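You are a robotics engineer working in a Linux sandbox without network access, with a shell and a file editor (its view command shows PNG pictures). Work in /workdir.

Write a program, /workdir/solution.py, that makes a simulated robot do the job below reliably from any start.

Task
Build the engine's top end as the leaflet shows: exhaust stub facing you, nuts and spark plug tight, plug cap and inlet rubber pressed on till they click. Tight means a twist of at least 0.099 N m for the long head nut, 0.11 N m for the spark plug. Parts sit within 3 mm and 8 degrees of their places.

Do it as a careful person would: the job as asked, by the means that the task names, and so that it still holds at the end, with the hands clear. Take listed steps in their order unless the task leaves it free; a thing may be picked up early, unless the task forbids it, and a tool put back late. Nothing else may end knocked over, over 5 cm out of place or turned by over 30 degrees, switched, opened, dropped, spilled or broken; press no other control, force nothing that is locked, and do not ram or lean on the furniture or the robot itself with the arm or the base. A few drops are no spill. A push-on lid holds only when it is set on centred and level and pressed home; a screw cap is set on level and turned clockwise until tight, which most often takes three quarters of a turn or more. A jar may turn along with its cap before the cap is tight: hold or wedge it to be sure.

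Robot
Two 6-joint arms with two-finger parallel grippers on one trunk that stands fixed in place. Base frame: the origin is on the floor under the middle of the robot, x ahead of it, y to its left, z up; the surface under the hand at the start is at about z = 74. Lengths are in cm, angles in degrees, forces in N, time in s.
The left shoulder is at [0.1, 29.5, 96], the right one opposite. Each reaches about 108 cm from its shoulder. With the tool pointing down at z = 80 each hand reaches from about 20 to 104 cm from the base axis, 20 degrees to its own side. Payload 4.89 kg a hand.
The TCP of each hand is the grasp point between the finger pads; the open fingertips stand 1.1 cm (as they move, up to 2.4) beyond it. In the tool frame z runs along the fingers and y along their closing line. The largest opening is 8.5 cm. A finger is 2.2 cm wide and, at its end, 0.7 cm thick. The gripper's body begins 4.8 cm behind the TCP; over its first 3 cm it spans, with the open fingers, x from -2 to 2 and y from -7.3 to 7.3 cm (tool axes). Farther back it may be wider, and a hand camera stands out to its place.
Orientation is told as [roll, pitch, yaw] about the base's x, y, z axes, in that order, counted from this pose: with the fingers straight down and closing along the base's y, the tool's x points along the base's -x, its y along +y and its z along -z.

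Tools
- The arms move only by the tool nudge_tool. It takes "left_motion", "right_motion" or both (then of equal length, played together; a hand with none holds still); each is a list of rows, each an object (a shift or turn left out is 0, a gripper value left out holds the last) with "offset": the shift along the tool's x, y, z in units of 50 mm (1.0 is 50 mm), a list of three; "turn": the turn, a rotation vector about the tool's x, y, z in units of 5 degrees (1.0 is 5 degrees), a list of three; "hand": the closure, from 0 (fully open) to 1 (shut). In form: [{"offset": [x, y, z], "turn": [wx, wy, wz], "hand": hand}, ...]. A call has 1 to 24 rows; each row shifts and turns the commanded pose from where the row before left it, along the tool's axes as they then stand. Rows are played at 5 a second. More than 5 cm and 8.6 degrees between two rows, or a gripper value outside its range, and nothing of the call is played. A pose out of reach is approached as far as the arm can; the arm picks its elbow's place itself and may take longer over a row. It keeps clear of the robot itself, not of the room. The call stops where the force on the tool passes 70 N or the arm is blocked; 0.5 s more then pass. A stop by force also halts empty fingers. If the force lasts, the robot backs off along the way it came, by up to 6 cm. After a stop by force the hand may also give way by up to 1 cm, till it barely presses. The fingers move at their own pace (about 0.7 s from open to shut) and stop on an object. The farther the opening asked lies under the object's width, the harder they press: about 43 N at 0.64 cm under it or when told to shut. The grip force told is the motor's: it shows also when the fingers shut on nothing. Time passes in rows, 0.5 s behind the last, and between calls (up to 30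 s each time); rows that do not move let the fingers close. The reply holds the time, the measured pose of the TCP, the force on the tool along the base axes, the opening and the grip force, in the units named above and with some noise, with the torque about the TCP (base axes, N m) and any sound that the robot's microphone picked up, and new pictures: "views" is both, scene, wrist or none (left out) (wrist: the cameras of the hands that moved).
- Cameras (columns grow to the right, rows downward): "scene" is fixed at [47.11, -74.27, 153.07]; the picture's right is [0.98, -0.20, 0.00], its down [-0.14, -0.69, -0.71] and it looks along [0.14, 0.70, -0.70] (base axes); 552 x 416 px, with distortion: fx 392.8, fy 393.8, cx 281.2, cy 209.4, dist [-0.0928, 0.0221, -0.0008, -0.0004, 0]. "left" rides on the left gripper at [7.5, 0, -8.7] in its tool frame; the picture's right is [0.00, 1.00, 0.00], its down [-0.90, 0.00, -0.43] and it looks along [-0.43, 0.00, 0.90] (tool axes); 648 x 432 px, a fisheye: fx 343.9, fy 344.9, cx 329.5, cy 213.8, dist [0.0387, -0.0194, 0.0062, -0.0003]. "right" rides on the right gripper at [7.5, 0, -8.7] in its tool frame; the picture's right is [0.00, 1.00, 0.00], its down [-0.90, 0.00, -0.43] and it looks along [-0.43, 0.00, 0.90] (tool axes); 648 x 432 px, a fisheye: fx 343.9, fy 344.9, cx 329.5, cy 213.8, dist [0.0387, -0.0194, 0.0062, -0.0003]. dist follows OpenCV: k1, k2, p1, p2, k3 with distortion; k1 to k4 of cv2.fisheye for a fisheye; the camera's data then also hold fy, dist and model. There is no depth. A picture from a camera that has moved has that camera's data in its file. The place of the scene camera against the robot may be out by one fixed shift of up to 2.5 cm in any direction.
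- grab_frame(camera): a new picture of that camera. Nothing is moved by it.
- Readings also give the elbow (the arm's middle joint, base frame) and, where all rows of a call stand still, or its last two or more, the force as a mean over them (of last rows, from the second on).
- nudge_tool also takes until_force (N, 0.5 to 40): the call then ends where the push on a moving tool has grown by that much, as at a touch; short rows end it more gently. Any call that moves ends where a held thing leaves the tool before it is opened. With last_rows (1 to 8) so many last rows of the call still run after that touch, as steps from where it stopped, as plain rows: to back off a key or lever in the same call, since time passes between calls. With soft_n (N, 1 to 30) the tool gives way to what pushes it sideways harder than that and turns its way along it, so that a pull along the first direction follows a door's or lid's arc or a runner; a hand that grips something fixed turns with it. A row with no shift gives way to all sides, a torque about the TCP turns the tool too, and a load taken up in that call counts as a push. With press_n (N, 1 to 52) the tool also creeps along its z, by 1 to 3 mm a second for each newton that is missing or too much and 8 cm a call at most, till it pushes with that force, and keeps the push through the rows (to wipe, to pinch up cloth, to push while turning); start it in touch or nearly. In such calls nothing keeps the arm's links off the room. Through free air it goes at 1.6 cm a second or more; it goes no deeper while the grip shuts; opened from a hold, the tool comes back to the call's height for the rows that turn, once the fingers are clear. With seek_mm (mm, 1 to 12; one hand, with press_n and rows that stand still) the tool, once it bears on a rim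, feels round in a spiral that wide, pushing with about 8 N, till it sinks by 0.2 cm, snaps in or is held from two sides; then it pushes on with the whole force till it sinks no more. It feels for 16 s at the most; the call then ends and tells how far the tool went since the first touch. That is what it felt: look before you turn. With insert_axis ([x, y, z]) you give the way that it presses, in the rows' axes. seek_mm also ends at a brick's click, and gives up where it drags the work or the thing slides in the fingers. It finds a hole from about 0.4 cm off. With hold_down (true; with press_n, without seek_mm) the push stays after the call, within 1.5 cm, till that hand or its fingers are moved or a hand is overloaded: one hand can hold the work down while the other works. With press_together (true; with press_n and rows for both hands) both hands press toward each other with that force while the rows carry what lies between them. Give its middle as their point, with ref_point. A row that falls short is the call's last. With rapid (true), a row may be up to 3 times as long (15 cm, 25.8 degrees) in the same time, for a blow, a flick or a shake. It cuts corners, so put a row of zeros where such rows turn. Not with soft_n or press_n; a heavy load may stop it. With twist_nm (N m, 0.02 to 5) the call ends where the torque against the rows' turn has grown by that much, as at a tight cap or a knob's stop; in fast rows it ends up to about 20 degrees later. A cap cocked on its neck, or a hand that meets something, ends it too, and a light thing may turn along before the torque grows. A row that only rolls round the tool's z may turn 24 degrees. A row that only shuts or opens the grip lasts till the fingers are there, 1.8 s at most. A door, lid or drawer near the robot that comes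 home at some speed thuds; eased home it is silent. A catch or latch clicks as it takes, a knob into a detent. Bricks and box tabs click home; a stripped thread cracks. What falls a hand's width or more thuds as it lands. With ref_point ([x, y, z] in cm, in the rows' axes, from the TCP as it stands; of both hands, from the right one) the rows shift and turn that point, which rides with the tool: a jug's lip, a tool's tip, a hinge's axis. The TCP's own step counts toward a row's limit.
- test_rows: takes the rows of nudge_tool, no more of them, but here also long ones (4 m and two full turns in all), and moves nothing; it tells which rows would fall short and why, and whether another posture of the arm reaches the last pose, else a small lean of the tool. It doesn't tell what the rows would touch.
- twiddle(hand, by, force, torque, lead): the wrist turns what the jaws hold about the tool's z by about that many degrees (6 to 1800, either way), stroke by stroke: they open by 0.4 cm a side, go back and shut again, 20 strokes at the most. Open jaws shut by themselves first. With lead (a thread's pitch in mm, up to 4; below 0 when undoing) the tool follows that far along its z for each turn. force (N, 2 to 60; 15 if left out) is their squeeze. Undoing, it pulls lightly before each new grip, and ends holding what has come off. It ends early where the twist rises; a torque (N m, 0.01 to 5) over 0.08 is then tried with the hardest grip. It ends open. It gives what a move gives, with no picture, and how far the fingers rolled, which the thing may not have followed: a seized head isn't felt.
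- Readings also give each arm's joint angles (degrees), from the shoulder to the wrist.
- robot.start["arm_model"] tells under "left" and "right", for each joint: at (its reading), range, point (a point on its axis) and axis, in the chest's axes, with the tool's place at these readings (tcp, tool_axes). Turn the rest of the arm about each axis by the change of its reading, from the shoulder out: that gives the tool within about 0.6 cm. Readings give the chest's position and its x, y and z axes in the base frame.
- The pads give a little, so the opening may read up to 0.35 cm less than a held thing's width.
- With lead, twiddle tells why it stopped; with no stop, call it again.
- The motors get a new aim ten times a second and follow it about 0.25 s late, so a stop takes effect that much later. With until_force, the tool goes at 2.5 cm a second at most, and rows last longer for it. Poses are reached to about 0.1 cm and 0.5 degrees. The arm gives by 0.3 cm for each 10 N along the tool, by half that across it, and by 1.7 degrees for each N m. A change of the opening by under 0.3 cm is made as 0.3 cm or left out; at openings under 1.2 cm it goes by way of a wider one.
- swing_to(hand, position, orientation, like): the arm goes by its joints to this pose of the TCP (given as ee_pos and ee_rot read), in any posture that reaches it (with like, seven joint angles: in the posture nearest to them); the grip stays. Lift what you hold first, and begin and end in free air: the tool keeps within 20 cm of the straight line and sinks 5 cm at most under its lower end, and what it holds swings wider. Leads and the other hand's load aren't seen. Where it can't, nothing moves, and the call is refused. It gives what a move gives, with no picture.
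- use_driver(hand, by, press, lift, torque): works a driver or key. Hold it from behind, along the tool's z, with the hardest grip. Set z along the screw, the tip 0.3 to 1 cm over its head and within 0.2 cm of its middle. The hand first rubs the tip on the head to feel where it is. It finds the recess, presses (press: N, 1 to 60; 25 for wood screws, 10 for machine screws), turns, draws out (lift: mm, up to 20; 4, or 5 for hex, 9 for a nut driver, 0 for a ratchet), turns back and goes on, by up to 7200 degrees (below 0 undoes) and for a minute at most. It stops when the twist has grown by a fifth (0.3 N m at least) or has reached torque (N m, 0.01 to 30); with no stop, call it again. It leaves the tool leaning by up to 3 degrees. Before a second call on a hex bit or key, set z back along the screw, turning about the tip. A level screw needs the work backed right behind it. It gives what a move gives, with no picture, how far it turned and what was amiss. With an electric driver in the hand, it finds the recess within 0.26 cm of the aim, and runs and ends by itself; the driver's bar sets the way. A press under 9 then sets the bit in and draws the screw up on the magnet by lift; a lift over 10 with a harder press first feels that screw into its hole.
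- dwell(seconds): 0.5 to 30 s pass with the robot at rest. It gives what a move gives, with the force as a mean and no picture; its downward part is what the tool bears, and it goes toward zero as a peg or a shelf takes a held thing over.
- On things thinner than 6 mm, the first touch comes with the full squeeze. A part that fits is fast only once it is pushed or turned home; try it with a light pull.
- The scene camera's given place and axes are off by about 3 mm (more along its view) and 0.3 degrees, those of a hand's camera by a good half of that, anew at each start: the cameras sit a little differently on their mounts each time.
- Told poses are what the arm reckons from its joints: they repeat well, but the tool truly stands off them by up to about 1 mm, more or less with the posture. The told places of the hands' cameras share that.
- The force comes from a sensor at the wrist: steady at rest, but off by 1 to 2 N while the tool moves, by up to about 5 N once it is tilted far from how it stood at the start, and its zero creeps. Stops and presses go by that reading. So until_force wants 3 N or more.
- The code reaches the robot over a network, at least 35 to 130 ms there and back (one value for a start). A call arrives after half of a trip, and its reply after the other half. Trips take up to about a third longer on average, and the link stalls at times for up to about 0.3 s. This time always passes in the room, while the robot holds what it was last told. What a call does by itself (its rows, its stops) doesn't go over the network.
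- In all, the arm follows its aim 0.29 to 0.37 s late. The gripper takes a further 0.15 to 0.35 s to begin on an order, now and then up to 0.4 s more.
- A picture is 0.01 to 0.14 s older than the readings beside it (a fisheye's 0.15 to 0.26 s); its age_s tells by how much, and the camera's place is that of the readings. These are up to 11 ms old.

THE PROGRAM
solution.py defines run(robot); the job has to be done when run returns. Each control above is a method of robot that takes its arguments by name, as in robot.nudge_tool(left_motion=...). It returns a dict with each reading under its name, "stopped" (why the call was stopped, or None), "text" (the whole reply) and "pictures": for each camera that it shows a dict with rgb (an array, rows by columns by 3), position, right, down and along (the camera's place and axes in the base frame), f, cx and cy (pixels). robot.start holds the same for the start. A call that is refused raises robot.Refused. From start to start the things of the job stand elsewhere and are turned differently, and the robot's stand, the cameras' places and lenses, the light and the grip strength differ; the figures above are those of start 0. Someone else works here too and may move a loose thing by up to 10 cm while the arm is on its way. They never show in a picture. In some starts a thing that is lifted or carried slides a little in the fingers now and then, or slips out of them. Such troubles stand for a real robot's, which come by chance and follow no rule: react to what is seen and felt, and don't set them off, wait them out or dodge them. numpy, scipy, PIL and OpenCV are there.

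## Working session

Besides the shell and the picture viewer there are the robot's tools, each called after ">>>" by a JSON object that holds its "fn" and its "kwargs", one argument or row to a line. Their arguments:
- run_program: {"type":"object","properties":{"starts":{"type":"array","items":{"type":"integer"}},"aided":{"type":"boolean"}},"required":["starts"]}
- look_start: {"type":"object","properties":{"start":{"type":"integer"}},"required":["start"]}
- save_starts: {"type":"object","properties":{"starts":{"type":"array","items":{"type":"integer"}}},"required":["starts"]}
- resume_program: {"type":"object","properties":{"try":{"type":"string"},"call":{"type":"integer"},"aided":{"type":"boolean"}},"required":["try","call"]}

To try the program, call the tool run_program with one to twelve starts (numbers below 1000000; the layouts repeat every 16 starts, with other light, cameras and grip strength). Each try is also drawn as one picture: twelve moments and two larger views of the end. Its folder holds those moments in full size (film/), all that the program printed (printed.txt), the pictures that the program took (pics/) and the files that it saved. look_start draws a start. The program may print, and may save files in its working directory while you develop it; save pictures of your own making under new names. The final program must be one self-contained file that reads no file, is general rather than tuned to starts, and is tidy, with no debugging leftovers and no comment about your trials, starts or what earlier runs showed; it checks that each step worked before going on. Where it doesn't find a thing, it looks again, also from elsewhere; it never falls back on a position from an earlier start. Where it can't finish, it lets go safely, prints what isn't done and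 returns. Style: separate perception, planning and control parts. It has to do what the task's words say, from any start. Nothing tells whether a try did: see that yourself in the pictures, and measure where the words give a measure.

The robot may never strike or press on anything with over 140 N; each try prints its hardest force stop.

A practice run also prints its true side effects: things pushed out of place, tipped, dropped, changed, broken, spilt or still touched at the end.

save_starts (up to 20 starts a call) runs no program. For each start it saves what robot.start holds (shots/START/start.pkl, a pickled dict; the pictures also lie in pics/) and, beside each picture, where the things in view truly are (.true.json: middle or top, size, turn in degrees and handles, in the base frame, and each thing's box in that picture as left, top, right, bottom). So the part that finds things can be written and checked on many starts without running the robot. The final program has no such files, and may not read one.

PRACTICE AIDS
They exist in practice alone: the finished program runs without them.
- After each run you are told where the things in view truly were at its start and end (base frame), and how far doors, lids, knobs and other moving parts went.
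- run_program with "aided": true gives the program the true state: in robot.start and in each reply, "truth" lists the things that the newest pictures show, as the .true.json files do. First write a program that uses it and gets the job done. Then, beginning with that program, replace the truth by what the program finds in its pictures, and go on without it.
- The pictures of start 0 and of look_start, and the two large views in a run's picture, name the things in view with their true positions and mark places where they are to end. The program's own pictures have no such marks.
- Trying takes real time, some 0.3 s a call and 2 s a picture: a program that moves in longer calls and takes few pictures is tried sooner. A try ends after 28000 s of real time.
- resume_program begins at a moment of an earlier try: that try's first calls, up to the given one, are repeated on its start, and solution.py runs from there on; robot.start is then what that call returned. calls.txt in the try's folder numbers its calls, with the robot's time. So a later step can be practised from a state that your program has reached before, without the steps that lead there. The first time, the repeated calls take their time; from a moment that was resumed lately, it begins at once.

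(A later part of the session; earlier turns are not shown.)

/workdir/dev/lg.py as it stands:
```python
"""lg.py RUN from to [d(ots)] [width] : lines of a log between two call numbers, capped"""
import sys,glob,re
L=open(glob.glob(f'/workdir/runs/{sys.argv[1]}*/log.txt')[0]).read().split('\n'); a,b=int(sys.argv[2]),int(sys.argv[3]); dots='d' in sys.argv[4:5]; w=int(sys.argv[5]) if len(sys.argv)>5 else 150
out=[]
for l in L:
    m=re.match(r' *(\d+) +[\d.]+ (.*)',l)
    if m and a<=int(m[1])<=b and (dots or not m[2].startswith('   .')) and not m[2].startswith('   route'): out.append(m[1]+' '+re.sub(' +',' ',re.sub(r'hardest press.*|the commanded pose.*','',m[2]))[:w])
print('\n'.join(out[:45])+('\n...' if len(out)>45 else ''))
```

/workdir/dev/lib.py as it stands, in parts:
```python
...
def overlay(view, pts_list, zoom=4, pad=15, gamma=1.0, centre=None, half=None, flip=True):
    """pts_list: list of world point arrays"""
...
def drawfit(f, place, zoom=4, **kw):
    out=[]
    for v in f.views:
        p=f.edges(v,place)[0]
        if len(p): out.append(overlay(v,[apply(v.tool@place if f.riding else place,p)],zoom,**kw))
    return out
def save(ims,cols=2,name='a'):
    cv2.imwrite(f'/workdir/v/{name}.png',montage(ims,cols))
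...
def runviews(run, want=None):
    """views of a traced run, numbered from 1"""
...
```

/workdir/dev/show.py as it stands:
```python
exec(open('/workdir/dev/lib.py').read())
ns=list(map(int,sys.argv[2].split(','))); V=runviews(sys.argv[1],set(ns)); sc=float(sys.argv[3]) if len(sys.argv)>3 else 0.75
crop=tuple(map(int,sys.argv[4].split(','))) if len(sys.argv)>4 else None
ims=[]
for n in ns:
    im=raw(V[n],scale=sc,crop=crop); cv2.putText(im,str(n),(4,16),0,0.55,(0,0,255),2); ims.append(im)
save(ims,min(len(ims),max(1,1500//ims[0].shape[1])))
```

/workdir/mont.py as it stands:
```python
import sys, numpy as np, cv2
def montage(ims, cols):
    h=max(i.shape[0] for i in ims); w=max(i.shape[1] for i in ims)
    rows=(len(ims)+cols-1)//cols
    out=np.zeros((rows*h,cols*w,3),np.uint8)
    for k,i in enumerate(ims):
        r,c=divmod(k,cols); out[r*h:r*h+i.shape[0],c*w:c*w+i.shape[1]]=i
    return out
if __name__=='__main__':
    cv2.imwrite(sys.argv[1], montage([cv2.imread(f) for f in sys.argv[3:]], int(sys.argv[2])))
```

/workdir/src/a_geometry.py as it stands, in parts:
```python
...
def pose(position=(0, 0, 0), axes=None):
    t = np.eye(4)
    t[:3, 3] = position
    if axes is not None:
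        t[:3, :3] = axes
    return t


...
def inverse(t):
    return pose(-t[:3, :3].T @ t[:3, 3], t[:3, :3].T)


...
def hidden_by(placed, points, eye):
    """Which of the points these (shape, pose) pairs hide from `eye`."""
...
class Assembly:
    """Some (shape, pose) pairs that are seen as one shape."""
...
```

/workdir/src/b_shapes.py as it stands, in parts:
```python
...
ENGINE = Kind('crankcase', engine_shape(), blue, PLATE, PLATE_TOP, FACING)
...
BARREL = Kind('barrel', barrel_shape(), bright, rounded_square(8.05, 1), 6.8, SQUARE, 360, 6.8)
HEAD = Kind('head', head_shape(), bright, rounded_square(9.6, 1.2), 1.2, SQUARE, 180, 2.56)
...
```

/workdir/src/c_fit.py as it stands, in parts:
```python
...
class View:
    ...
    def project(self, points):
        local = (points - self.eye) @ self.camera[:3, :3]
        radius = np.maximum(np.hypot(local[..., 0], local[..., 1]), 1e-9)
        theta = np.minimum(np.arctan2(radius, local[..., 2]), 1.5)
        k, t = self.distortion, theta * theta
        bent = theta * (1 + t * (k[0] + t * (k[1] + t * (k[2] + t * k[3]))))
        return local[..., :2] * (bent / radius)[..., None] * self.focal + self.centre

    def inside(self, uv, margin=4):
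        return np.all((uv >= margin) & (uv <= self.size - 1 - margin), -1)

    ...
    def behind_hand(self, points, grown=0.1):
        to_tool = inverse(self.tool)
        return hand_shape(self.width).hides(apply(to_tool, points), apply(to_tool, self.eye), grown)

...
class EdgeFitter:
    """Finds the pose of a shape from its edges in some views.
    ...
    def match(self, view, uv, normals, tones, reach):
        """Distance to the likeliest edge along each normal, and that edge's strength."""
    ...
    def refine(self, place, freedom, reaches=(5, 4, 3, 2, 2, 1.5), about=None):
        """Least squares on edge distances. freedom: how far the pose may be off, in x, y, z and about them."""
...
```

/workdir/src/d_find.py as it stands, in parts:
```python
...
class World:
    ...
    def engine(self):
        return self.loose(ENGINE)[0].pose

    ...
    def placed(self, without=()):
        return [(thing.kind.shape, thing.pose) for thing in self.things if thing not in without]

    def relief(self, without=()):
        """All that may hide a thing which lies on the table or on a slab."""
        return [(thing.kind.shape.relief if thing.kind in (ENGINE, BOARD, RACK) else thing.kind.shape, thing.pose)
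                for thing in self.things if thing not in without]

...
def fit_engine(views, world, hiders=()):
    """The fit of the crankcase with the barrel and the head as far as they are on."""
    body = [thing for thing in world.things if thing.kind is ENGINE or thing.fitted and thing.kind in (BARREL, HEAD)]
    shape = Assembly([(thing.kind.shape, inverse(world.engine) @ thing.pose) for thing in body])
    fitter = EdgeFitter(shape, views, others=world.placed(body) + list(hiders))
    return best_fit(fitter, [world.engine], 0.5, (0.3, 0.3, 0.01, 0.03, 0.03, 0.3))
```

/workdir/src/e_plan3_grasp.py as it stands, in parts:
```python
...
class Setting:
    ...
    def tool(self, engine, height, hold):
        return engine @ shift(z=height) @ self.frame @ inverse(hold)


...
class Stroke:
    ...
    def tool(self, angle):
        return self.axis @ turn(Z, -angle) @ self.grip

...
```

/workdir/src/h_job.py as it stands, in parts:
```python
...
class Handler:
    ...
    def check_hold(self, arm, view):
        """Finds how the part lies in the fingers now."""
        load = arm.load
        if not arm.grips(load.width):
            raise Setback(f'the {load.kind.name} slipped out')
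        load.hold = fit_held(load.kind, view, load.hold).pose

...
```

```bash
cd /workdir && grep -h "RESULT.*FAILED\|DROP barrel\|DROP head " runs/029*/log.txt | cut -c1-160 | head -40; for r in 37 54; do grep -n "DROP barrel" -A14 runs/029_start$r/log.txt | grep -v "   \. " | cut -c1-220; done
```

```text
 372  935.3 RESULT dowel dropped FAILED neither hand gets to the part
 451 1108.0 DROP barrel [ 78.    17.7  112.23] rel [-6.46 14.9  38.23]
 622 1692.8 RESULT barrel dropped FAILED the barrel is not where it seemed to be
 795 2015.3 DROP head nut [ 84.6  -14.38  95.34] rel [ 10.15 -17.22  21.34]
 904 2328.8 DROP head nut [ 84.63 -11.95  99.81] rel [ 10.18 -14.79  25.81]
1059 2799.7 DROP head nut [ 70.7   -1.06 110.27] rel [-3.74 -3.89 36.27]
1344 3527.1 RESULT head nut dropped FAILED no head nut was found
 247  634.7 RESULT dowel dropped FAILED the right arm did not get through (None)
 389  975.3 RESULT green gasket dropped FAILED the green gasket has moved
 462 1120.4 DROP head [56.24 14.63 99.35] rel [-8.21 21.71 25.35]
 841 2007.8 RESULT washer dropped FAILED the washer is not where it seemed to be
 917 2248.9 DROP head nut [ 44.78 -19.66  83.09] rel [-19.7  -12.57   9.09]
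 359  733.3 DROP head [ 68.25  23.47 102.46] rel [-1.25 20.32 28.46]
 908 2276.4 RESULT washer dropped FAILED the washer can only be held in the wrong way
1123 3068.9 RESULT washer dropped FAILED neither hand gets to the part
1196 3317.2 DROP head nut [ 66.86  -7.32 117.51] rel [ -2.66 -10.47  43.51]
1275 3544.9 DROP head nut [ 74.69   1.68 113.31] rel [ 5.18 -1.47 39.31]
 679 1519.8 RESULT washer dropped FAILED the washer is not where it seemed to be
1001 2526.3 RESULT washer  FAILED the washer is not where it seemed to be
1235 3320.2 RESULT head nut  FAILED the left arm has no free way
1281 3599.2 RESULT head nut dropped FAILED neither hand gets to the part
1490 4136.4 RESULT plug cap dropped FAILED the right arm did not get through (dropped on purpose)
 326  793.0 RESULT dowel dropped FAILED the dowel is not where it seemed to be
 817 2160.9 RESULT washer dropped FAILED neither hand gets to the part
 837 2239.9 DROP head nut [ 85.04 -20.29  86.24] rel [ 10.56 -23.13  12.24]
 289  627.2 DROP barrel [69.87 21.74 93.84] rel [-4.66 18.87 19.84]
 471 1181.0 RESULT copper gasket dropped FAILED neither hand gets to the part
1083 2831.6 RESULT head nut  FAILED the head nut is not where it seemed to be
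 370  899.1 DROP barrel [ 71.34  10.47 113.38] rel [ 1.82  7.42 39.38]
 566 1588.5 RESULT barrel dropped FAILED no barrel was found
322: 451 1108.0 DROP barrel [ 78.    17.7  112.23] rel [-6.46 14.9  38.23]
323- 451 1108.0 SETBACK the left arm did not get through (dropped on purpose)
324- 451 1108.0    route [[2.0, 34.0, 87.0, 124.0, 80.0, 109.0], [2.0, 25.0, 61.0, 90.0, 80.0, 109.0], [16.0, 50.0, 32.0, 91.0, 93.0, -164.0]] target [ 84.17   6.22 107.53] z[ 0.18 -0.   -0.98] y0 at [ 78.    17.7  112.2
326- 453 1111.5 plan left cost 0.66 lean 10 open 4.2 direct True
328- 456 1117.4 TRUE [86.1, 18.8, 78.6] t11
330- 459 1121.6 detect barrel v[104, 105]: [85.19 17.78 78.29] c0.36 s0.28 z1.00
333- 466 1153.6 detect barrel v[106, 107]: [84.58 17.78 78.33] c0.41 s0.34 z1.00; [67.83 37.58 77.4 ] c0.06 s0.19 z1.00
334- 466 1153.6 SETBACK the barrel is not where it seemed to be
259: 370  899.1 DROP barrel [ 71.34  10.47 113.38] rel [ 1.82  7.42 39.38]
260- 370  899.1 SETBACK the left arm did not get through (dropped on purpose)
261- 370  899.1    route [[18.0, 56.0, 46.0, 101.0, 90.0, -156.0], [10.0, 56.0, 34.0, 90.0, 90.0, -164.0], [13.0, 33.0, 46.0, 79.0, 90.0, -77.0], [22.0, 30.0, 62.0, 92.0, 90.0, -68.0]] target [ 66.1    3.07 107.31] z[ 0.
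263- 372  902.6 plan left cost 0.04 lean 0 open 4.2 direct True
265- 376  914.4 TRUE [83.8, 38.6, 77.8] t5
267- 380  923.4 detect barrel v[78, 79]: 
270- 388  945.7 detect barrel v[80, 81]: 
271- 388  945.7 SETBACK the barrel is not where it seemed to be
```

```bash
cd /workdir && python3 dev/lg.py 029_start54 370 470 n 200 | head -30; python3 dev/show.py 029_start37 104,105 0.7; cp v/a.png v/b.png;  sed -n 80,140p dev/lib.py
```

```text
370 DROP barrel [ 71.34 10.47 113.38] rel [ 1.82 7.42 39.38]
370 SETBACK the left arm did not get through (dropped on purpose)
372 plan left cost 0.04 lean 0 open 4.2 direct True
376 TRUE [83.8, 38.6, 77.8] t5
380 detect barrel v[78, 79]: 
388 detect barrel v[80, 81]: 
388 SETBACK the barrel is not where it seemed to be
401 aloft barrel v[82, 83, 84, 85]: None
426 detect barrel v[92, 93]: [82.95 38.79 77.38] c0.50 s0.48 z1.00; [52.86 10.02 77.4 ] c0.17 s0.19 z1.00
426 detect head v[92, 93]: [54.57 12.26 75.24] c0.44 s0.66 z1.00; [104.32 -23.25 75.28] c0.10 s0.23 z1.00
426 detect copper gasket v[92, 93]: [70.19 42.27 75.79] c0.55 s0.75 z1.00
426 detect plug cap v[92, 93]: [ 83.11 -31.19 75.04] c0.73 s0.81 z-0.00
426 detect head nut v[92, 93]: [ 48.5 -22.46 74.62] c0.64 s0.77 z-0.00; [52.29 -8.35 74.63] c0.66 s0.67 z-0.00; [48.18 -5.41 74.63] c0.64 s0.64 z-0.00; [ 75.17 -17.37 74.66] c0.66 s0.52 z0.00
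426 detect spark plug v[92, 93]: [ 66.78 -25.28 75.91] c0.61 s0.73 z-0.00
426 detect washer v[92, 93]: [ 61.05 -27.43 75.79] c0.37 s0.92 z1.00; [ 61.06 -38.42 75.78] c0.45 s0.73 z1.00; [ 61.05 -21.93 75.79] c0.42 s0.79 z1.00; [ 61.03 -32.91 75.78] c0.39 s0.79 z1.00; [74.79 10.1
426 plan left cost 0.18 lean 0 open 4.2 direct True
433 detect barrel v[94, 95]: [82.85 38.55 77.43] c0.46 s0.40 z1.00
439 detect barrel v[96, 97]: [82.86 38.66 77.5 ] c0.47 s0.36 z1.00
439 SETBACK the barrel is not where it seemed to be
464 detect barrel v[104, 105]: [82.85 38.77 77.47] c0.58 s0.65 z1.00; [54.05 12.64 77.39] c0.40 s0.15 z1.00
464 detect head v[104, 105]: [54.58 12.4 75.19] c0.59 s0.70 z1.00; [102.38 9.78 75.28] c0.11 s0.25 z1.00
464 detect copper gasket v[104, 105]: [70.32 42.39 75.72] c0.51 s0.90 z1.00
464 detect plug cap v[104, 105]: [ 83.07 -31.18 75.02] c0.71 s0.90 z-0.00
464 detect head nut v[104, 105]: [52.31 -8.37 74.61] c0.66 s0.72 z-0.00; [48.29 -5.38 74.64] c0.63 s0.67 z-0.00; [ 48.46 -22.47 74.62] c0.64 s0.65 z-0.00; [ 75.02 -17.33 74.65] c0.69 s0.58 z-0.00; [82.46 
464 detect spark plug v[104, 105]: [ 66.74 -25.31 75.92] c0.67 s0.71 z-0.00
464 detect washer v[104, 105]: [ 61.01 -21.96 75.75] c0.54 s0.99 z1.00; [ 60.99 -27.46 75.76] c0.52 s0.97 z1.00; [ 60.94 -38.45 75.79] c0.54 s0.92 z1.00; [ 60.96 -32.97 75.78] c0.51 s0.81 z1.00; [ 74.63 -
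464 plan left cost 0.19 lean 0 open 4.2 direct True
            if not len(p): continue
            idx=tree.query(p)[1]; w=apply(place,p); uv=v.project(w); d,st=f.match(v,uv,n,t,reach[it])
            S=np.stack([np.sum((v.project(w+1e-3*e)-uv)*n,1)*1e3 for e in (X,Y,Z)],1)
            A.append(np.c_[np.stack([np.sum(S*(a[idx]@place[:3,:3].T),1) for a in alts],1),S,np.cross(w-place[:3,3],S)]);D.append(d);W.append(st**2/(st**2+36))
        A=np.vstack(A);D=np.concatenate(D);W=np.concatenate(W);x=np.zeros(A.shape[1]);pr=np.diag(np.r_[np.full(len(names),4.0),fr**-2.0])
        for _ in range(5):
            w=W/(1+((D-A@x)/(0.4*reach[it]))**2)**2; H=(A.T*w)@A+pr; x=np.linalg.solve(H,(A.T*w)@D)
        for k,dx in zip(names,x): q[k]+=dx
        x=x[len(names):]; place=pose(place[:3,3]+x[:3],Rotation.from_rotvec(x[3:]).as_matrix()@place[:3,:3])
    sd=np.sqrt(np.diag(np.linalg.inv(H)))
    print(' '.join(f'{k}={q[k]:.3f}({s:.2f})' for k,s in zip(names,sd)),'| at',place[:3,3],'yaw %.2f'%heading(place[:3,0]),'z',place[:3,2],'support %.2f'%r.support)
    return q,place,EdgeFitter(make(**q),views,**kw)
def loadshots(run):
    P=pickle.load(open(f'/workdir/runs/{run}/shots.pkl','rb'))
    return {n:View(p,p['camera'],p['tool'],p['width']) for n,p in P.items()}
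def raw(v,flip=True,scale=1.0,crop=None):
    im=v.rgb[...,::-1].astype(np.uint8)
    if crop: im=im[crop[1]:crop[3],crop[0]:crop[2]]
    if flip: im=im[::-1,::-1]
    return cv2.resize(np.ascontiguousarray(im),None,fx=scale,fy=scale,interpolation=cv2.INTER_AREA if scale<1 else cv2.INTER_CUBIC)
import json
SURVEYS={int(p.split('start')[1]):p.split('/')[-1] for p in sorted(glob.glob('/workdir/runs/01[67]_start*'))}
def truth(s):
    T={}
    for f in glob.glob(f'/workdir/shots/{s}/pics/*.true.json'):
        for t in json.load(open(f))['things']: T[(t['name'],tuple(t['centre']))]=t
    return list(T.values())
def survey_views(s):
    P=pickle.load(open(f'/workdir/runs/{SURVEYS[s]}/shots.pkl','rb')); out=[]
    for side in ('left','right'):
        vs=[View(p,p['camera'],p['tool'],p['width']) for n,p in P.items() if n.startswith(side)]
        m=measure_mount(vs); out+=[View(p,p['tool']@m,p['tool'],p['width']) for n,p in P.items() if n.startswith(side)]
    return out
NAMES={'green base gasket':GREEN,'copper head gasket':COPPER,'cylinder barrel':BARREL,'cylinder head':HEAD,'dowel sleeve':DOWEL,'head washer':WASHER,'long head nut':NUT,'spark plug':PLUG,'red plug cap':CAP,'inlet rubber':RUBBER,'gasket rest':RACK,'leaflet':LEAFLET}
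_SV={}
def cached_survey(s):
    if not _SV: _SV.update(pickle.load(open('/workdir/dev/surveys.pkl','rb')))
    return [View(*a) for a in _SV[s][0]], _SV[s][1]
KINDS={k.name:k for k in STOCK}
def runviews(run, want=None):
    """views of a traced run, numbered from 1"""
    out={}; n=0
    with open(glob.glob(f'/workdir/runs/{run}*')[0]+'/views.pkl','rb') as f:
        while True:
            try: d=pickle.load(f)
            except (EOFError,pickle.UnpicklingError): break
            n+=1
            if want is not None and n not in want:
                if n>max(want): break
                continue
            v=View(dict(d,rgb=cv2.imdecode(d['jpg'],1)),d['camera'],d['tool'],d['width']); v.n=n; v.side=d['side']
            v.world=World(74.0); v.world.things=[Thing(KINDS[k],p,fitted=f_) for k,p,f_ in d.get('world',[])]
            v.load=(KINDS[d['load'][0]],d['load'][1]) if 'load' in d else None
            out[n]=v
    return out
def rays(self, uv):
    xy = (np.asarray(uv, float) - self.centre) / self.focal
    bent = np.maximum(np.linalg.norm(xy, axis=-1, keepdims=True), 1e-9)
    theta, k = bent, self.distortion
    for _ in range(5):
        t = theta * theta
```

View /workdir/v/b.png

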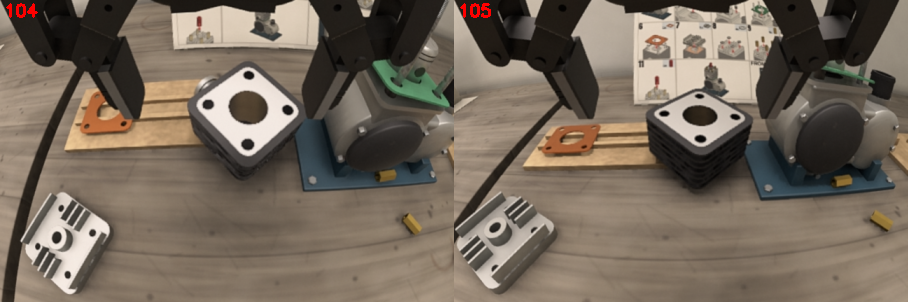

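```bash
cd /workdir && cat dev/t_close.py; cat src/c_fit.py | sed -n 75,184p
```

```text
import time
exec(open('/workdir/dev/lib.py').read())
def close(run,ns,kind,near=None,draw=2):
    V=runviews(run,set(ns)); vs=[V[n] for n in ns]; w=vs[0].world
    aim=vs[0].eye+vs[0].camera[:3,2]*(vs[0].eye[2]-75)/-vs[0].camera[2,2]
    t=min(w.loose(kind),key=lambda t:flat_distance(t.middle,near or aim)); w.things.remove(t); t0=time.time()
    m=Mosaic(vs,t.middle[:2]-17,t.middle[:2]+17,74); F=detect(kind,m,w,3,t.middle)
    print(run,ns,kind.name,t.middle.round(1),'%.0fs'%(time.time()-t0),'; '.join('%s z%.2f c%.2f s%.2f %s'%(f.middle.round(1),f.pose[2,2],f.contrast,f.support,'SURE'*int(is_sure(f))) for f in F))
    return drawfit(EdgeFitter(kind.shape,vs,kind.tint,w.relief()),F[0].pose,2 if not kind.radius and kind is not WASHER else 5)[:draw] if F else []
if __name__=='__main__':
    ims=[]
    for a in (('021_start36',(39,40),GREEN),('021_start45',(37,38),GREEN),('021_start34',(160,161),PLUG),('021_start34',(25,26),DOWEL),('021_start34',(25,26,27,28),DOWEL)): ims+=close(*a)
    save(ims,5)
    support: float
    count: int
    spread: np.ndarray = None


class EdgeFitter:
    """Finds the pose of a shape from its edges in some views.

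    `tint` weighs red, green and blue into the channel in which the shape's tones hold.
    `others` are (shape, pose) pairs that may hide it. With `riding`, poses count from each view's tool.
    """

    def __init__(self, shape, views, tint=(0.33, 0.34, 0.33), others=(), creases=True, riding=False, hand=True):
        self.shape, self.views, self.others = shape, views, others
        self.tint, self.creases, self.riding, self.hand = np.array(tint, np.float32), creases, riding, hand

    def edges(self, view, place):
        """The visible edge points (in the shape's frame), their normals in the picture and their tones."""
        place = view.tool @ place if self.riding else place
        points, tangents, outward, tones = self.shape.edges_seen_from(apply(inverse(place), view.eye), self.creases)
        world = apply(place, points)
        uv = view.project(world)
        along = view.project(apply(place, points + 0.02 * tangents)) - uv
        out = view.project(apply(place, points + 0.02 * outward)) - uv
        normals = unit(along[:, ::-1] * [1, -1])
        normals *= np.where(np.sum(normals * out, 1) < 0, -1, 1)[:, None]
        scale = 0.02 * view.focal[0] / np.linalg.norm(world - view.eye, axis=1)
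        keep = view.inside(uv) & (np.linalg.norm(along, axis=1) > 0.2 * scale)
        if self.hand:
            keep &= ~view.behind_hand(world)
        keep[keep] = ~hidden_by(self.others, world[keep], view.eye)
        return points[keep], normals[keep], tones[keep]

    def strength(self, change, tones):
        """How much a colour change per pixel (outward) looks like an edge of these tones."""
        signed = np.maximum(-tones * (change @ self.tint), 0)
        return np.where(tones == 0, np.sqrt(np.mean(change ** 2, -1)), signed)

    def search(self, starts, offsets, blur=1.5, keep=1):
        """The best-looking poses among `starts` each moved by each of `offsets`, as (score, pose)."""
        found = []
        for place in starts:
            total, count = np.zeros(len(offsets)), 0
            for view in self.views:
                points, normals, tones = self.edges(view, place)
                if not len(points):
                    continue
                thin = max(1, len(points) // 150)
                points, normals, tones = points[::thin], normals[::thin], tones[::thin]
                if blur not in view.cache:
                    view.cache[blur] = cv2.GaussianBlur(view.rgb, (0, 0), blur)
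                trial = apply(place, points) + offsets[:, None]
                uv = view.project(apply(view.tool, trial) if self.riding else trial)
                change = sample(view.cache[blur], uv + blur * normals) - sample(view.cache[blur], uv - blur * normals)
                strength = self.strength(change, tones)
                total += np.sum(strength / (strength + 25), 1)
                count += len(points)
            best = int(np.argmax(total))
            found.append((total[best] / (count + 10), moved(place, offsets[best])))
        return sorted(found, key=lambda f: -f[0])[:keep]

    def match(self, view, uv, normals, tones, reach):
        """Distance to the likeliest edge along each normal, and that edge's strength."""
        steps = np.arange(-reach - 1.5, reach + 1.6, 0.5)
        line = uv[:, None] + steps[:, None] * normals[:, None]
        beside = normals[:, None, ::-1] * [1, -1]
        profile = sum(sample(view.smooth, line + k * beside) for k in (-1, 0, 1)) / 3
        strength = self.strength(profile[:, 2:] - profile[:, :-2], tones[:, None])
        steps = steps[2:-2]
        before, middle, after = strength[:, :-2], strength[:, 1:-1], strength[:, 2:]
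        merit = np.where((middle >= before) & (middle > after), middle / (middle + 12), 0) * np.exp(-0.7 * (steps / reach) ** 2)
        best = np.argmax(merit, 1)
        pick = np.arange(len(uv)), best
        bend = np.minimum(before[pick] - 2 * middle[pick] + after[pick], -1e-6)
        distance = steps[best] + 0.25 * np.clip((before[pick] - after[pick]) / bend, -1, 1)
        return distance, np.where(merit[pick] > 0, middle[pick], 0)

    def refine(self, place, freedom, reaches=(5, 4, 3, 2, 2, 1.5), about=None):
        """Least squares on edge distances. freedom: how far the pose may be off, in x, y, z and about them."""
        freedom = np.maximum(np.asarray(freedom, float), 1e-4) * np.r_[1, 1, 1, np.radians([1, 1, 1])]
        prior, total = np.diag(freedom ** -2.0), np.zeros(6)
        support, count, information = 0.0, 0, prior
        for reach in reaches:
            pivot = place[:3, 3] if about is None else about
            slopes, distances, strengths = [np.zeros((0, 6))], [np.zeros(0)], [np.zeros(0)]
            for view in self.views:
                points, normals, tones = self.edges(view, place)
                if not len(points):
                    continue
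                frame = view.tool if self.riding else np.eye(4)
                points = apply(place, points)
                uv = view.project(apply(frame, points))
                distance, strength = self.match(view, uv, normals, tones, reach)
                slope = np.stack([np.sum((view.project(apply(frame, points + 1e-3 * e)) - uv) * normals, 1) * 1e3
                                  for e in (X, Y, Z)], 1)
                slopes.append(np.c_[slope, np.cross(points - pivot, slope)])
                distances.append(distance)
                strengths.append(strength)
            slope, distance, strength = np.vstack(slopes), np.concatenate(distances), np.concatenate(strengths)
            step = np.zeros(6)
            for _ in range(4):
                weight = strength ** 2 / (strength ** 2 + 36) / (1 + ((distance - slope @ step) / (0.3 * reach)) ** 2) ** 2
                information = prior + (slope.T * weight) @ slope
                step = np.linalg.solve(information, (slope.T * weight) @ distance - prior @ total)
            total += step
            spin = pose(axes=Rotation.from_rotvec(step[3:]).as_matrix())
            place = pose(pivot + step[:3]) @ spin @ pose(-pivot) @ place
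            count = len(distance)
            support = float(np.sum((np.abs(distance - slope @ step) < 1.0) & (strength > 3)) / (count + 5))
        return Fit(place, support, count, np.sqrt(np.diag(np.linalg.inv(information))))
```

```bash
cd /workdir && cat > dev/epi.py <<'E'
"""epi.py RUNGLOB : one line for each drop episode"""
import sys,glob,re
for f in sorted(glob.glob(f'/workdir/runs/{sys.argv[1]}*/log.txt')):
    run=f.split('/')[-2]; ep=None
    for l in open(f):
        m=re.match(r' *(\d+) +([\d.]+) (.*)',l)
        if not m: continue
        n,t,s=int(m[1]),float(m[2]),m[3]
        if s.startswith('===='): ep=dict(n=n,t=t,true=[],set=[],drop='',views=[])
        if not ep: continue
        if s.startswith('DROP'): ep['drop']+=re.sub(r' +',' ',re.sub(r'\.\d+','',s.split(' rel ')[1])); ep['true']=[]
        if 'left the tool' in s and 'SETBACK' in s or 'slipped out' in s: ep['drop']+='NAT'
        if s.startswith('TRUE') and ep['drop']: ep['true'].append(s[5:].replace(', ',' '))
        if s.startswith('SETBACK') and 'on purpose' not in s: ep['set'].append(''.join(w[0] for w in s.split()[1:7]))
        if s.startswith('RESULT'):
            ok=s.rstrip().endswith('ok')
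            if (ep['drop'] or ep['set']) and (not ok or 'all' in sys.argv): print(run[4:],ep['n'],n,s[7:18].split(' dropped')[0],'OK' if ok else 'FAIL',ep['drop'],' '.join(ep['true'][:2])[:70],','.join(ep['set'])[:60])
            ep=None
E
python3 dev/epi.py 029
```

```text
start37 247 372 dowel dropp FAIL [ -3 -24 21] [76.3 -25.6 76.5] t0 tdinwi,tdinwi,nhgttp,nhgttp,nhgttp
start37 432 622 barrel drop FAIL [-6 14 38] [86.1 18.8 78.6] t11 tbinwi,tbinwi,tbinwi,tbinwi,tbinwi
start43 1175 1344 head nut dr FAIL   nhnwf,nhnwf,nhnwf,nhnwf,thninw,nhnwf
start46 167 247 dowel dropp FAIL [-9 -7 33] [57.0 -3.8 74.6] t90 tradng,tradng,tradng,tradng,tradng
start46 247 389 green gaske FAIL [ 1 17 34]NAT [45.2 20.0 75.8] t18 [51.0 18.5 75.7] t20 tgginw,nggwf,nggwf,tradng,tgghm
start46 693 841 washer drop FAIL NAT[ 5 -12 31] [82.4 -1.4 74.1] t0 tfmtw,twso,twinwi,twinwi,twinwi
start48 609 908 washer drop FAIL [ 3 0 28] [89.8 5.8 74.1] t180 [73.3 -16.6 74.1] t0 twcobh,tfmtw,twinwi,twcobh,twcobh
start48 908 1123 washer drop FAIL   twinwi,nhgttp,nhgttp,nhgttp,nhgttp,nhgttp
start49 500 679 washer drop FAIL [ 0 -18 22] [76.3 -12.9 74.1] t0 tfmsot,twinwi,twinwi,nwwf,twinwi
start49 679 1001 washer  FAI FAIL NAT [75.2 -12.9 74.1] t0 twso,twcobh,twinwi,twinwi,twinwi,twinwi
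start49 1187 1235 head nut  F FAIL   nhgttp,nhgttp,nhgttp,tlahnf,nhgttp,tlahnf
start49 1235 1281 head nut dr FAIL   nhgttp,nhgttp,nhgttp,nhgttp,nhgttp,nhgttp
start49 1360 1490 plug cap dr FAIL [ 3 -19 16]  tfmsot,tfmsot,tfmsot,tfmsot,tfmsot
start50 139 326 dowel dropp FAIL [-2 -1 31] [64.9 59.0 0.6] t90 tdinwi,tdinwi,tdinwi,tdinwi,tdinwi
start50 665 817 washer drop FAIL   nhgttp,nhgttp,nhgttp,nhgttp,nhgttp,nhgttp
start52 359 471 copper gask FAIL [-0 2 27] [-40.5 -69.2 4.0] t90 tcginw,nhgttp,nhgttp,nhgttp,nhgttp
start52 888 1083 head nut  F FAIL   thninw,nhnwf,nhnwf,nhnwf,nhnwf,thninw
start54 341 566 barrel drop FAIL [ 1 7 39] [83.8 38.6 77.8] t5 tbinwi,tbinwi,tbinwi,tbinwi,nbwf
```

```bash
cd /workdir && python3 dev/epi.py 029 all | grep " OK " | cut -c1-150
```

```text
start37 30 170 inlet rubbe OK [ 0 -10 21]NAT  tirinw,tfmtir,tirso
start37 170 247 dowel dropp OK [-9 -7 28] [76.0 -2.7 74.6] t90 [81.6 5.9 88.3] t180 
start37 372 432 green gaske OK [-3 9 33] [83.0 18.1 74.8] t7 
start43 30 84 inlet rubbe OK [ -1 -28 24]  
start43 138 287 dowel dropp OK [ 4 -5 34] [93.4 -11.7 74.6] t90 [77.4 0.1 88.4] t2 tdinwi,tdinwi
start43 287 501 green gaske OK [-0 11 35]NAT [56.1 -3.7 74.1] t0 tggso,tggcob
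start43 532 590 copper gask OK [ 0 19 27] [78.5 25.5 75.8] t0 
start43 590 664 head  ok OK   thdngo
start43 776 864 head nut dr OK [ 10 -17 21] [85.3 -6.6 74.7] t90 [71.6 5.9 98.5] t0 
start43 864 996 head nut dr OK [ 10 -14 25] [87.0 1.4 74.7] t90 [58.5 13.3 74.7] t90 
start43 996 1175 head nut dr OK [-3 -3 36]NAT [75.1 -3.7 86.3] t43 [82.2 -7.3 75.0] t106 tfmsot,tfmsot,thninw,tradng
start46 31 95 inlet rubbe OK [ 10 -20 20]  
start46 95 167 dowel dropp OK [-7 10 20] [57.3 2.6 74.8] t0 [61.6 -4.1 88.5] t1 
start46 444 519 head droppe OK [-8 21 25]NAT [53.7 17.3 75.3] t0 thso
start46 554 613 washer drop OK [ -2 -27 18 ] [58.2 -38.1 75.0] t0 
start46 613 693 washer drop OK [ 2 -14 31] [74.3 -21.9 74.1] t180 [74.1 -21.6 74.1] t180 tfmtw
start46 897 981 head nut dr OK [-19 -12 9] [43.2 -20.1 74.6] t90 [67.4 -9.9 98.5] t180 
start46 1117 1221 spark plug  OK [ -8 -19 26]  
start48 30 92 inlet rubbe OK [ -6 -19 23]  
start48 193 251 green gaske OK [ 4 20 19] [75.5 26.0 75.8] t0 
start48 282 341 copper gask OK [ 0 10 35 ] [59.7 17.1 74.1] t0 
start48 341 452 head droppe OK [-1 20 28] [67.1 25.6 75.9] t6 [67.0 25.5 75.9] t6 thinwi,tfmsot
start48 452 516 washer drop OK [ -1 -12 35] [57.5 -13.6 74.1] t0 
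start48 516 609 washer drop OK [ 3 -13 34]NAT [73.2 -17.3 74.1] t0 [73.3 -16.8 74.1] t0 twso,tfmtw
start48 1176 1255 head nut dr OK [ -2 -10 43] [69.2 -20.9 74.6] t90 [72.4 0.1 98.5] t180 
start48 1255 1358 head nut dr OK [ 5 -1 39] [87.5 7.0 74.7] t90 
start48 1416 1526 spark plug  OK [-12 -7 29 ] [59.2 -11.8 75.0] t90 
start48 1526 1601 plug cap dr OK [ -3 -30 19] [54.6 -29.1 75.4] t102 [69.6 3.1 101.5] t0 
start49 124 209 dowel  ok OK NAT [59.1 -3.9 74.6] t90 [82.4 0.1 88.5] t0 tradng
start49 209 260 green gaske OK [ 6 20 14] [87.0 20.8 75.8] t0 
start49 345 403 washer drop OK [ -2 -23 19] [75.0 -22.6 75.0] t0 
start49 403 500 washer drop OK [ 2 -21 32] [79.2 -12.8 74.1] t0 twinwi
start49 1056 1187 head nut  o OK   nhgttp
start49 1281 1360 spark plug  OK [-18 -16 13] [59.0 -12.9 75.0] t90 [79.5 3.0 99.8] t0 
start50 31 89 inlet rubbe OK [ 5 -53 12]  
start50 326 394 green gaske OK [-0 2 31] [91.4 18.2 74.7] t173 
start50 431 518 copper gask OK [ 0 10 32]NAT [68.9 11.5 74.6] t8 [75.0 15.4 74.9] t9 tcgso
start50 576 635 washer drop OK [ 3 -9 31] [70.7 -55.5 74.1] t0 twinwi
start50 817 914 head nut dr OK [ 10 -23 12] [84.4 -23.2 74.7] t90 [63.3 -56.9 74.7] t90 
start52 30 86 inlet rubbe OK [ 18 -23 12]  
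start52 86 157 dowel dropp OK [-9 2 12] [65.5 5.9 74.8] t0 [71.6 5.9 88.5] t1 
start52 210 268 green gaske OK [ 0 2 31] [72.4 14.3 75.0] t1 
start52 268 359 barrel drop OK [-4 18 19]NAT [65.6 21.8 77.4] t0 [65.5 21.6 77.4] t0 tladng
start52 471 522 head  ok OK   tfmth
start52 745 888 head nut  o OK NATNAT [77.4 5.9 98.5] t0 [62.3 14.7 74.7] t90 thnso,thninw,tradng
start52 1140 1205 plug cap dr OK [ 9 -40 13] [87.4 -45.5 75.0] t89 
start54 30 131 inlet rubbe OK [ 0 -10 26]  tirinw
start54 190 283 dowel dropp OK [ 5 -14 19] [80.1 -6.9 74.6] t90 [72.4 0.1 88.5] t1 tdhm
start54 283 341 green gaske OK [ 5 12 20] [77.0 16.1 75.2] t13 
```

```bash
cd /workdir && cat dev/t_w.py | cut -c1-260; OMP_NUM_THREADS=1 python3 dev/t_w.py s 2>&1 | cut -c1-330
```

```text
import time
exec(open('/workdir/dev/lib.py').read())
def show(F,ps): return ' '.join('%s%.2f(%.0f)'%('T' if any(flat_distance(f.middle,p)<.7 for p in ps) else 'f',f.belief,100*f.support)+('/z%.1f'%f.pose[2,2] if f.pose[2,2]<.98 else '') for f in F[:6] if f.belief>0.025)
if 'c' in sys.argv:
  for run,pairs,ps in (('029_start49',[(80,81),(82,83),(84,85),(104,105),(106,107),(108,109),(110,111),(154,155),(156,157),(166,167),(186,187),(220,221),(92,93),range(120,128),range(128,136),range(204,212)],[(79.2,-12.8),(76.3,-12.9),(75.2,-12.9),(71.6,-32)]),
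    V=runviews(run,{n for p in pairs for n in p})
    for ns in pairs:
        vs=[V[n] for n in ns]; w=vs[0].world; w.things=[t for t in w.things if t.fitted or t.kind is not WASHER]; t0=time.time()
        if len(ns)==2:
            A=sum(np.eye(3)-np.outer(a,a) for v in vs for a in [(v.camera@turn(X,6))[:3,2]]); near=np.linalg.solve(A,sum((np.eye(3)-np.outer(a,a))@v.eye for v in vs for a in [(v.camera@turn(X,6))[:3,2]]))
            F=detect(WASHER,Mosaic(vs,near[:2]-17,near[:2]+17,74),w,3,near)
        else: near=w.engine[:3,3]; F=detect(WASHER,Mosaic(vs,*(near[:2]+Scout.AREA),74),w,6)
        print(run[-2:],ns,'d%.0f'%min(flat_distance(near,p) for p in ps),'%.0fs'%(time.time()-t0),show(F,ps))
if 's' in sys.argv:
  for s in sorted(SURVEYS):
    vs,_=cached_survey(s); w=World(74.0)
    th,w.outline=pickle.load(open(f'/workdir/dev/world{s}.pkl','rb')); w.things=[Thing(KINDS[n],p) for n,p in th]
    ps=[t['centre'] for t in truth(s) if 'washer' in t['name'] and t['centre'][2]>75.5 and 'head' in t['name']]+[t.middle for t in w.loose(WASHER)]; w.things=[t for t in w.things if t.kind not in (WASHER,DOWEL)]
    print(s,show(detect(WASHER,Mosaic(vs,*(w.engine[:2,3]+Scout.AREA),74),w,8),ps))
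1 T0.23(88) T0.23(84) T0.22(84) T0.16(79) f0.04(49) f0.03(48)
3 T0.25(88) T0.24(85) T0.23(88) T0.23(78) f0.03(49)
5 T0.31(93) T0.30(90) T0.29(89) T0.27(82) f0.04(49) f0.03(43)
6 T0.42(93) T0.39(94) T0.39(93) T0.37(90) f0.04(49) f0.03(44)
8 T0.26(90) T0.24(87) T0.24(83) T0.20(85) f0.04(50) f0.03(40)
10 T0.33(91) T0.28(87) T0.28(89) T0.28(82)
12 T0.41(95) T0.41(96) T0.39(95) T0.36(96) f0.05(54) f0.04(48)
14 T0.44(97) T0.42(88) T0.41(89) T0.41(92) f0.03(40) f0.03(44)
16 T0.31(89) T0.29(89) T0.29(85) T0.22(79) f0.03(46) f0.03(37)
18 T0.29(86) T0.27(83) T0.25(83) T0.25(84) f0.03(46) f0.03(44)
20 T0.21(80) T0.21(85) T0.19(78) T0.16(68)
23 T0.28(91) T0.25(84) T0.24(81) T0.21(72) f0.04(48) f0.03(45)
25 T0.30(89) T0.28(86) T0.26(83) T0.26(88) f0.04(56) f0.03(45)
27 T0.25(84) T0.24(82) T0.23(80) T0.22(77) f0.06(78) f0.04(60)
```

```bash
cd /workdir && grep -n "'029_start46'" dev/t_w.py | cut -c200-700; python3 dev/lg.py 029_start46 720 841 n 120 | grep "detect washer\|SETB\|TRUE" | head -20
```

```text
204,212)],[(79.2,-12.8),(76.3,-12.9),(75.2,-12.9),(71.6,-32)]),('029_start48',[(144,145),(186,187),(190,191),(196,197)],[(73.3,-16.6),(89.8,5.9)]),('029_start46',[(164,165),(166,167),(168,169),range(174,182)],[(82.4,-1.4)])):
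733 SETBACK the washer slipped out
741 detect washer v[160, 161]: [ 73.87 -21.74 74.08] c0.15 s0.85 z1.00; [69.35 -3.91 76.26] c0.08 s0.94 z-0.02; [ 69.81 -21.
759 SETBACK the right arm did not get through (dropped on purpose)
764 TRUE [82.4, -1.4, 74.1] t0
768 detect washer v[164, 165]: [ 69.53 -20.95 74.88] c0.13 s0.36 z1.00; [ 70.29 -17.31 75.8 ] c0.08 s0.12 z1.00
775 detect washer v[166, 167]: [58.85 -5.72 74.93] c0.35 s0.91 z0.82; [ 69.54 -20.96 74.9 ] c0.14 s0.33 z1.00; [71.34 -6.2 7
782 detect washer v[168, 169]: [67.06 5.09 75.45] c0.07 s0.94 z0.29
788 detect washer v[170, 171]: [70.28 -0.46 74.1 ] c0.13 s0.32 z1.00; [59.41 0.76 75.8 ] c0.08 s0.28 z1.00
788 SETBACK the washer is not where it seemed to be
796 detect washer v[172, 173]: [59.33 -0.2 74.89] c0.11 s0.40 z1.00; [69.59 -0.17 74.88] c0.13 s0.31 z1.00
803 detect washer v[174, 175]: [50.56 12.37 74.09] c0.10 s0.37 z1.00; [59.1 0.15 74.89] c0.07 s0.30 z1.00; [69.57 -0.02 74.8
803 SETBACK the washer is not where it seemed to be
829 detect washer v[182, 183]: [ 69.65 -20.8 74.88] c0.17 s0.49 z1.00; [ 59.4 -20.87 74.88] c0.11 s0.39 z1.00; [69.69 0.01 7
835 detect washer v[184, 185]: [ 59.36 -20.87 74.88] c0.22 s0.45 z1.00; [ 69.6 -20.9 74.89] c0.22 s0.29 z1.00
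841 detect washer v[186, 187]: [ 69.6 -20.88 74.9 ] c0.19 s0.28 z1.00; [ 61.08 -17.69 75.8 ] c0.10 s0.38 z1.00
841 SETBACK the washer is not where it seemed to be
```

```bash
cd /workdir && cat > /tmp/a.py <<'E'
exec(open('/workdir/dev/lib.py').read())
V=runviews('029_start46',set(range(176,184))); p=np.array([82.4,-1.4,74.2]); ims=[]
for n,v in V.items():
    uv=v.project(p[None]); 
    if v.inside(uv)[0]: 
        print(n,v.eye.round(0),round(np.linalg.norm(v.eye-p)),hidden_by(v.world.relief(),p[None],v.eye),v.behind_hand(p[None]))
        ims.append(overlay(v,[],4,centre=p,half=25))
save(ims,8)
E
python3 /tmp/a.py
```

```text
176 [ 30.  -0. 114.] 66 [False] [False]
177 [ 64.  10. 114.] 45 [False] [False]
178 [ 56.  26. 114.] 55 [False] [False]
179 [ 27.  29. 114.] 75 [False] [False]
180 [ 32. -22. 114.] 68 [ True] [False]
181 [ 64. -24. 114.] 49 [False] [False]
182 [ 56. -46. 114.] 65 [False] [False]
183 [ 32. -46. 114.] 78 [ True] [ True]
```

View /workdir/v/a.png

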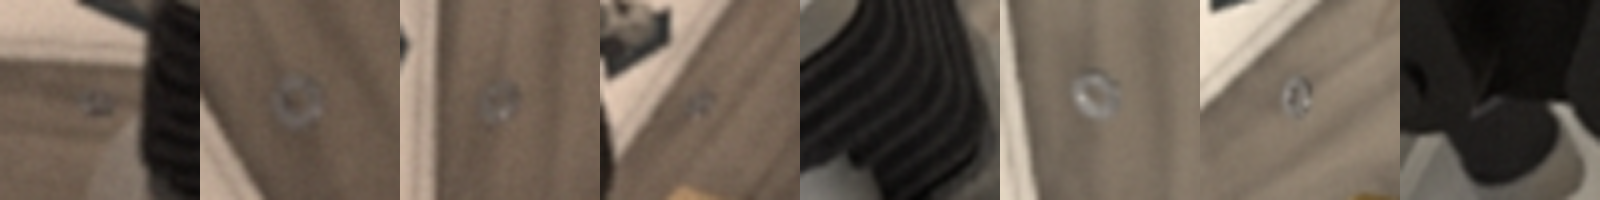

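```bash
cd /workdir && python3 dev/lg.py 029_start43 566 592 d 190; echo; python3 dev/lg.py 029_start49 1385 1440 n 150
```

```text
566  . l 7 {'until_force': 5} [80.66 27.46 78.07] w 3.36 g 0.0 F [0.2 0. 1. ] Tz -0.01 
567  . l 2 [80.66 27.46 78.07] w 1.96 g 35.7 F [ 0.4 -0.4 1.5] Tz -0.03 
571 held v119 s0.91 n184 d[-0.01 -0.01 -0. ] a0.1
574 held v120 s0.86 n184 d[ 0. -0.01 -0. ] a0.2
574 engine v120 s0.56 n183 d[-0.04 0.6 -0. ] y0.08
576 aimed lean 24 err [ 0. 0.01 -0.02]
577  . l 8 {'until_force': 4} [ 77.36 3.67 100.04] w 1.96 g 35.2 F [0.3 1. 0.1] Tz 0.0 stopped in row 7 (left hand): TOUCH
578  . l 5 {'until_force': 4} [ 77.35 3.67 100.04] w 1.96 g 35.4 F [0.1 0.6 0.9] Tz -0.01 stopped in row 4 (left hand): TOUCH
579  . l 4 {'press_n': 8, 'seek_mm': 3} [77.39 3.97 99.66] w 1.96 g 35.6 F [-3.1 -0.3 7.8] Tz 0.04 the left tool went since the first touch: [0.05, 0.28, -0.38]
580  . l 5 {'until_force': 6} [77.41 3.98 99.65] w 1.96 g 35.4 F [-1.2 0.7 0.6] Tz 0.02 stopped in row 3 (left hand): TOUCH
581  . l 4 {'press_n': 8, 'seek_mm': 3} [77.43 4.25 99.5 ] w 1.96 g 35.2 F [-2.3 -0.3 7.3] Tz -0.01 the left tool went since the first touch: [0.03, 0.3, -0.16]
582  . l 5 {'until_force': 6} [77.46 4.29 99.5 ] w 1.96 g 35.5 F [-0.1 1.2 1.7] Tz -0.03 stopped in row 3 (left hand): TOUCH
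583  . l 4 {'press_n': 8, 'seek_mm': 3} [77.13 4.46 99.39] w 1.96 g 35.5 F [-4.3 2.9 7.8] Tz -0.03 the left tool went since the first touch: [-0.34, 0.19, -0.09]
584  . l 5 {'until_force': 6} [77.16 4.48 99.23] w 1.96 g 36.3 F [-0.4 0.4 -0.9] Tz 0.01 stopped in row 3 (left hand): TOUCH
585  . l 4 {'until_force': 6} [77.24 4.48 99.13] w 1.96 g 34.7 F [-0.5 1. 0.4] Tz 0.0 stopped in row 3 (left hand): TOUCH
586  . l 4 {'press_n': 8, 'seek_mm': 3} [77.4 4.5 98.74] w 1.96 g 36.1 F [-0.2 0.2 5.4] Tz 0.0 the left tool went since the first touch: [0.19, 0.03, -0.4]
587  . l 3 {'until_force': 6} [77.4 4.47 98.66] w 1.96 g 35.7 F [-0.1 0.5 -0.5] Tz -0.01 stopped in row 3 (left hand): TOUCH
588  . l 4 {'press_n': 8, 'seek_mm': 3} [77.34 4.43 97.91] w 1.96 g 35.7 F [-2.2 -4.3 7.5] Tz 0.15 the left tool went since the first touch: [-0.11, -0.03, -0.69]
588 lowered [-0.09 1.05 21.42]
589  . l 2 [77.35 4.42 97.92] w 3.25 g 0.0 F [-0.2 -0.1 0.8] Tz 0.01 
590 RESULT copper gasket dropped ok
590 ==== head (0.0, 0.0)
590 plan left cost 0.08 lean 0 open 4.2 direct True
591  . l 19 [69.73 33.35 88.92] w 8.51 g 0.0 F [0. 0.3 0. ] Tz 0.01 

1388 detect plug cap v[279, 280]: [ 83.35 -16.06 75.04] c0.76 s0.48 z0.00
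1388 plan right cost 1.19 lean 41 open 3.4 direct True
1388 -- pick [ 83.35 -16.06 75.04] z0.00
1392 again v281 s0.45/0.48 d[-0. -0. -0.]
1396 SETBACK the fingers met something on their way down
1396 plan right cost 1.77 lean 41 open 3.4 direct True
1403 detect plug cap v[282, 283]: [ 83.34 -15.89 75.01] c0.76 s0.40 z0.00
1409 detect plug cap v[284, 285]: [ 83.26 -15.97 75.51] c0.77 s0.77 z0.25
1409 plan right cost 0.65 lean 5 open 3.4 direct True
1409 -- pick [ 83.26 -15.97 75.51] z0.25
1412 again v286 s0.93/0.77 d[-0.03 -0.04 0. ]
1416 SETBACK the fingers met something on their way down
1416 plan right cost 1.25 lean 5 open 3.4 direct True
1423 detect plug cap v[287, 288]: [ 83.31 -16.02 75.04] c0.75 s0.43 z0.00
1429 detect plug cap v[289, 290]: [ 83.26 -15.99 75.49] c0.76 s0.73 z0.25
1429 plan right cost 1.44 lean 15 open 3.4 direct True
1429 -- pick [ 83.26 -15.99 75.49] z0.25
1433 again v291 s0.82/0.73 d[0.03 0.03 0. ]
1438 SETBACK the fingers met something on their way down
1438 plan right cost 1.69 lean 37 open 3.4 direct True
```

```bash
cd /workdir && grep -h "engine v" runs/029_start43/log.txt | awk '{print $4,$5,$6,$7,$8,$9,$10}' | head -12 | tr '\n' ';'; echo; cat runs/02[19]*/log.txt | grep "engine v" | sed 's/.* s\([0-9.]*\) n\([0-9]*\) d\[\(.*\)\].*/\1 \2 \3/' | awk '{d=sqrt($3*$3+$4*$4); if (d>0.3|| $1<0.6) printf "s%.2f n%d d%.2f; ", $1,$2,d; n++} END {print n}'; cat > /tmp/a.py <<'E'
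exec(open('/workdir/dev/lib.py').read())
v=runviews('029_start43',{120})[120]; w=v.world
body=[t for t in w.things if t.kind is ENGINE or t.fitted and t.kind in (BARREL,HEAD)]
shape=Assembly([(t.kind.shape,inverse(w.engine)@t.pose) for t in body]); H=[(v.load[0].shape,v.tool@v.load[1])]
f=EdgeFitter(shape,[v],others=w.placed(body)+H); r=fit_engine([v],w,H); r0=f.refine(w.engine,(0.3,0.3,.01,.03,.03,.3)); print(r.support,r0.support,r0.pose[:3,3]-w.engine[:3,3])
save(drawfit(f,r.pose,2)+drawfit(f,r0.pose,2))
E
python3 /tmp/a.py
```

```text
v21 s0.69 n342 d[ 0.07 -0. -0.;v26 s0.80 n649 d[ 0.09 0.12 -0.;v27 s0.70 n677 d[ 0.09 0.15 -0.01];v60 s0.79 n228 d[0.02 0.18 0. ];v61 s0.61 n607 d[ 0.07 0.15 -0.01];v106 s0.80 n51 d[ 0.4 -0.47 -0.;v111 s0.72 n198 d[-0.18 0.16 -0. ];v120 s0.56 n183 d[-0.04 0.6 -0. ];v125 s0.65 n382 d[-0.03 0. -0. ];v130 s0.69 n379 d[-0.02 0.01 -0. ];v131 s0.68 n381 d[-0.02 0.05 0. ];v136 s0.46 n835 d[-0. 0.07 -0. ];
s0.54 n679 d0.09; s0.57 n697 d0.08; s0.54 n475 d0.15; s0.57 n419 d0.17; s0.46 n621 d0.29; s0.72 n133 d0.33; s0.66 n90 d0.36; s0.59 n130 d0.34; s0.58 n439 d0.34; s0.58 n290 d0.15; s0.51 n145 d0.16; s0.58 n127 d0.72; s0.46 n243 d0.26; s0.52 n982 d0.40; s0.54 n349 d0.10; s0.54 n386 d0.07; s0.58 n104 d0.16; s0.55 n83 d0.22; s0.54 n146 d0.68; s0.54 n687 d0.13; s0.58 n666 d0.14; s0.56 n672 d0.18; s0.57 n99 d0.07; s0.39 n116 d0.54; s0.58 n816 d0.11; s0.56 n816 d0.12; s0.58 n637 d0.05; s0.59 n689 d0.13; s0.59 n705 d0.18; s0.58 n656 d0.21; s0.61 n259 d0.52; s0.54 n383 d0.06; s0.58 n680 d0.03; s0.21 n109 d0.73; s0.59 n778 d0.09; s0.54 n111 d0.12; s0.57 n131 d0.12; s0.57 n178 d0.20; s0.58 n101 d0.11; s0.49 n137 d0.18; s0.43 n174 d0.18; s0.59 n615 d0.17; s0.57 n280 d0.37; s0.54 n419 d0.25; s0.53 n360 d0.15; s0.51 n363 d0.15; s0.54 n399 d0.04; s0.57 n375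 d0.07; s0.59 n404 d0.01; s0.59 n144 d0.11; s0.63 n170 d0.61; s0.49 n135 d0.54; s0.56 n143 d0.56; s0.47 n120 d0.58; s0.54 n265 d0.22; s0.55 n361 d0.05; s0.58 n397 d0.04; s0.57 n110 d0.14; s0.56 n101 d0.16; s0.56 n457 d0.10; s0.57 n699 d0.15; s0.58 n692 d0.16; s0.53 n608 d0.09; s0.59 n764 d0.07; s0.53 n412 d0.17; s0.52 n381 d0.15; s0.58 n416 d0.12; s0.55 n93 d0.21; s0.58 n127 d0.23; s0.52 n636 d0.09; s0.50 n152 d0.32; s0.80 n51 d0.62; s0.56 n183 d0.60; s0.46 n835 d0.07; s0.58 n759 d0.17; s0.42 n110 d0.07; s0.58 n804 d0.10; s0.55 n840 d0.07; s0.40 n68 d0.81; s0.63 n236 d0.34; s0.39 n280 d0.54; s0.42 n296 d0.33; s0.59 n744 d0.17; s0.59 n104 d0.10; s0.57 n575 d0.15; s0.76 n44 d0.37; s0.50 n222 d0.33; s0.41 n32 d0.38; s0.44 n90 d0.42; s0.56 n453 d0.04; s0.51 n275 d0.03; s0.53 n117 d0.07; s0.58 n378 d0.03; s0.48 n143 d0.68; s0.58 n789 d0.06; s0.59 n902 d0.07; s0.54 n98 d0.17; s0.60 n140 d0.69; 578
0.5585106382978723 0.6636771300448431 [-0.025  0.079  0.   ]
```

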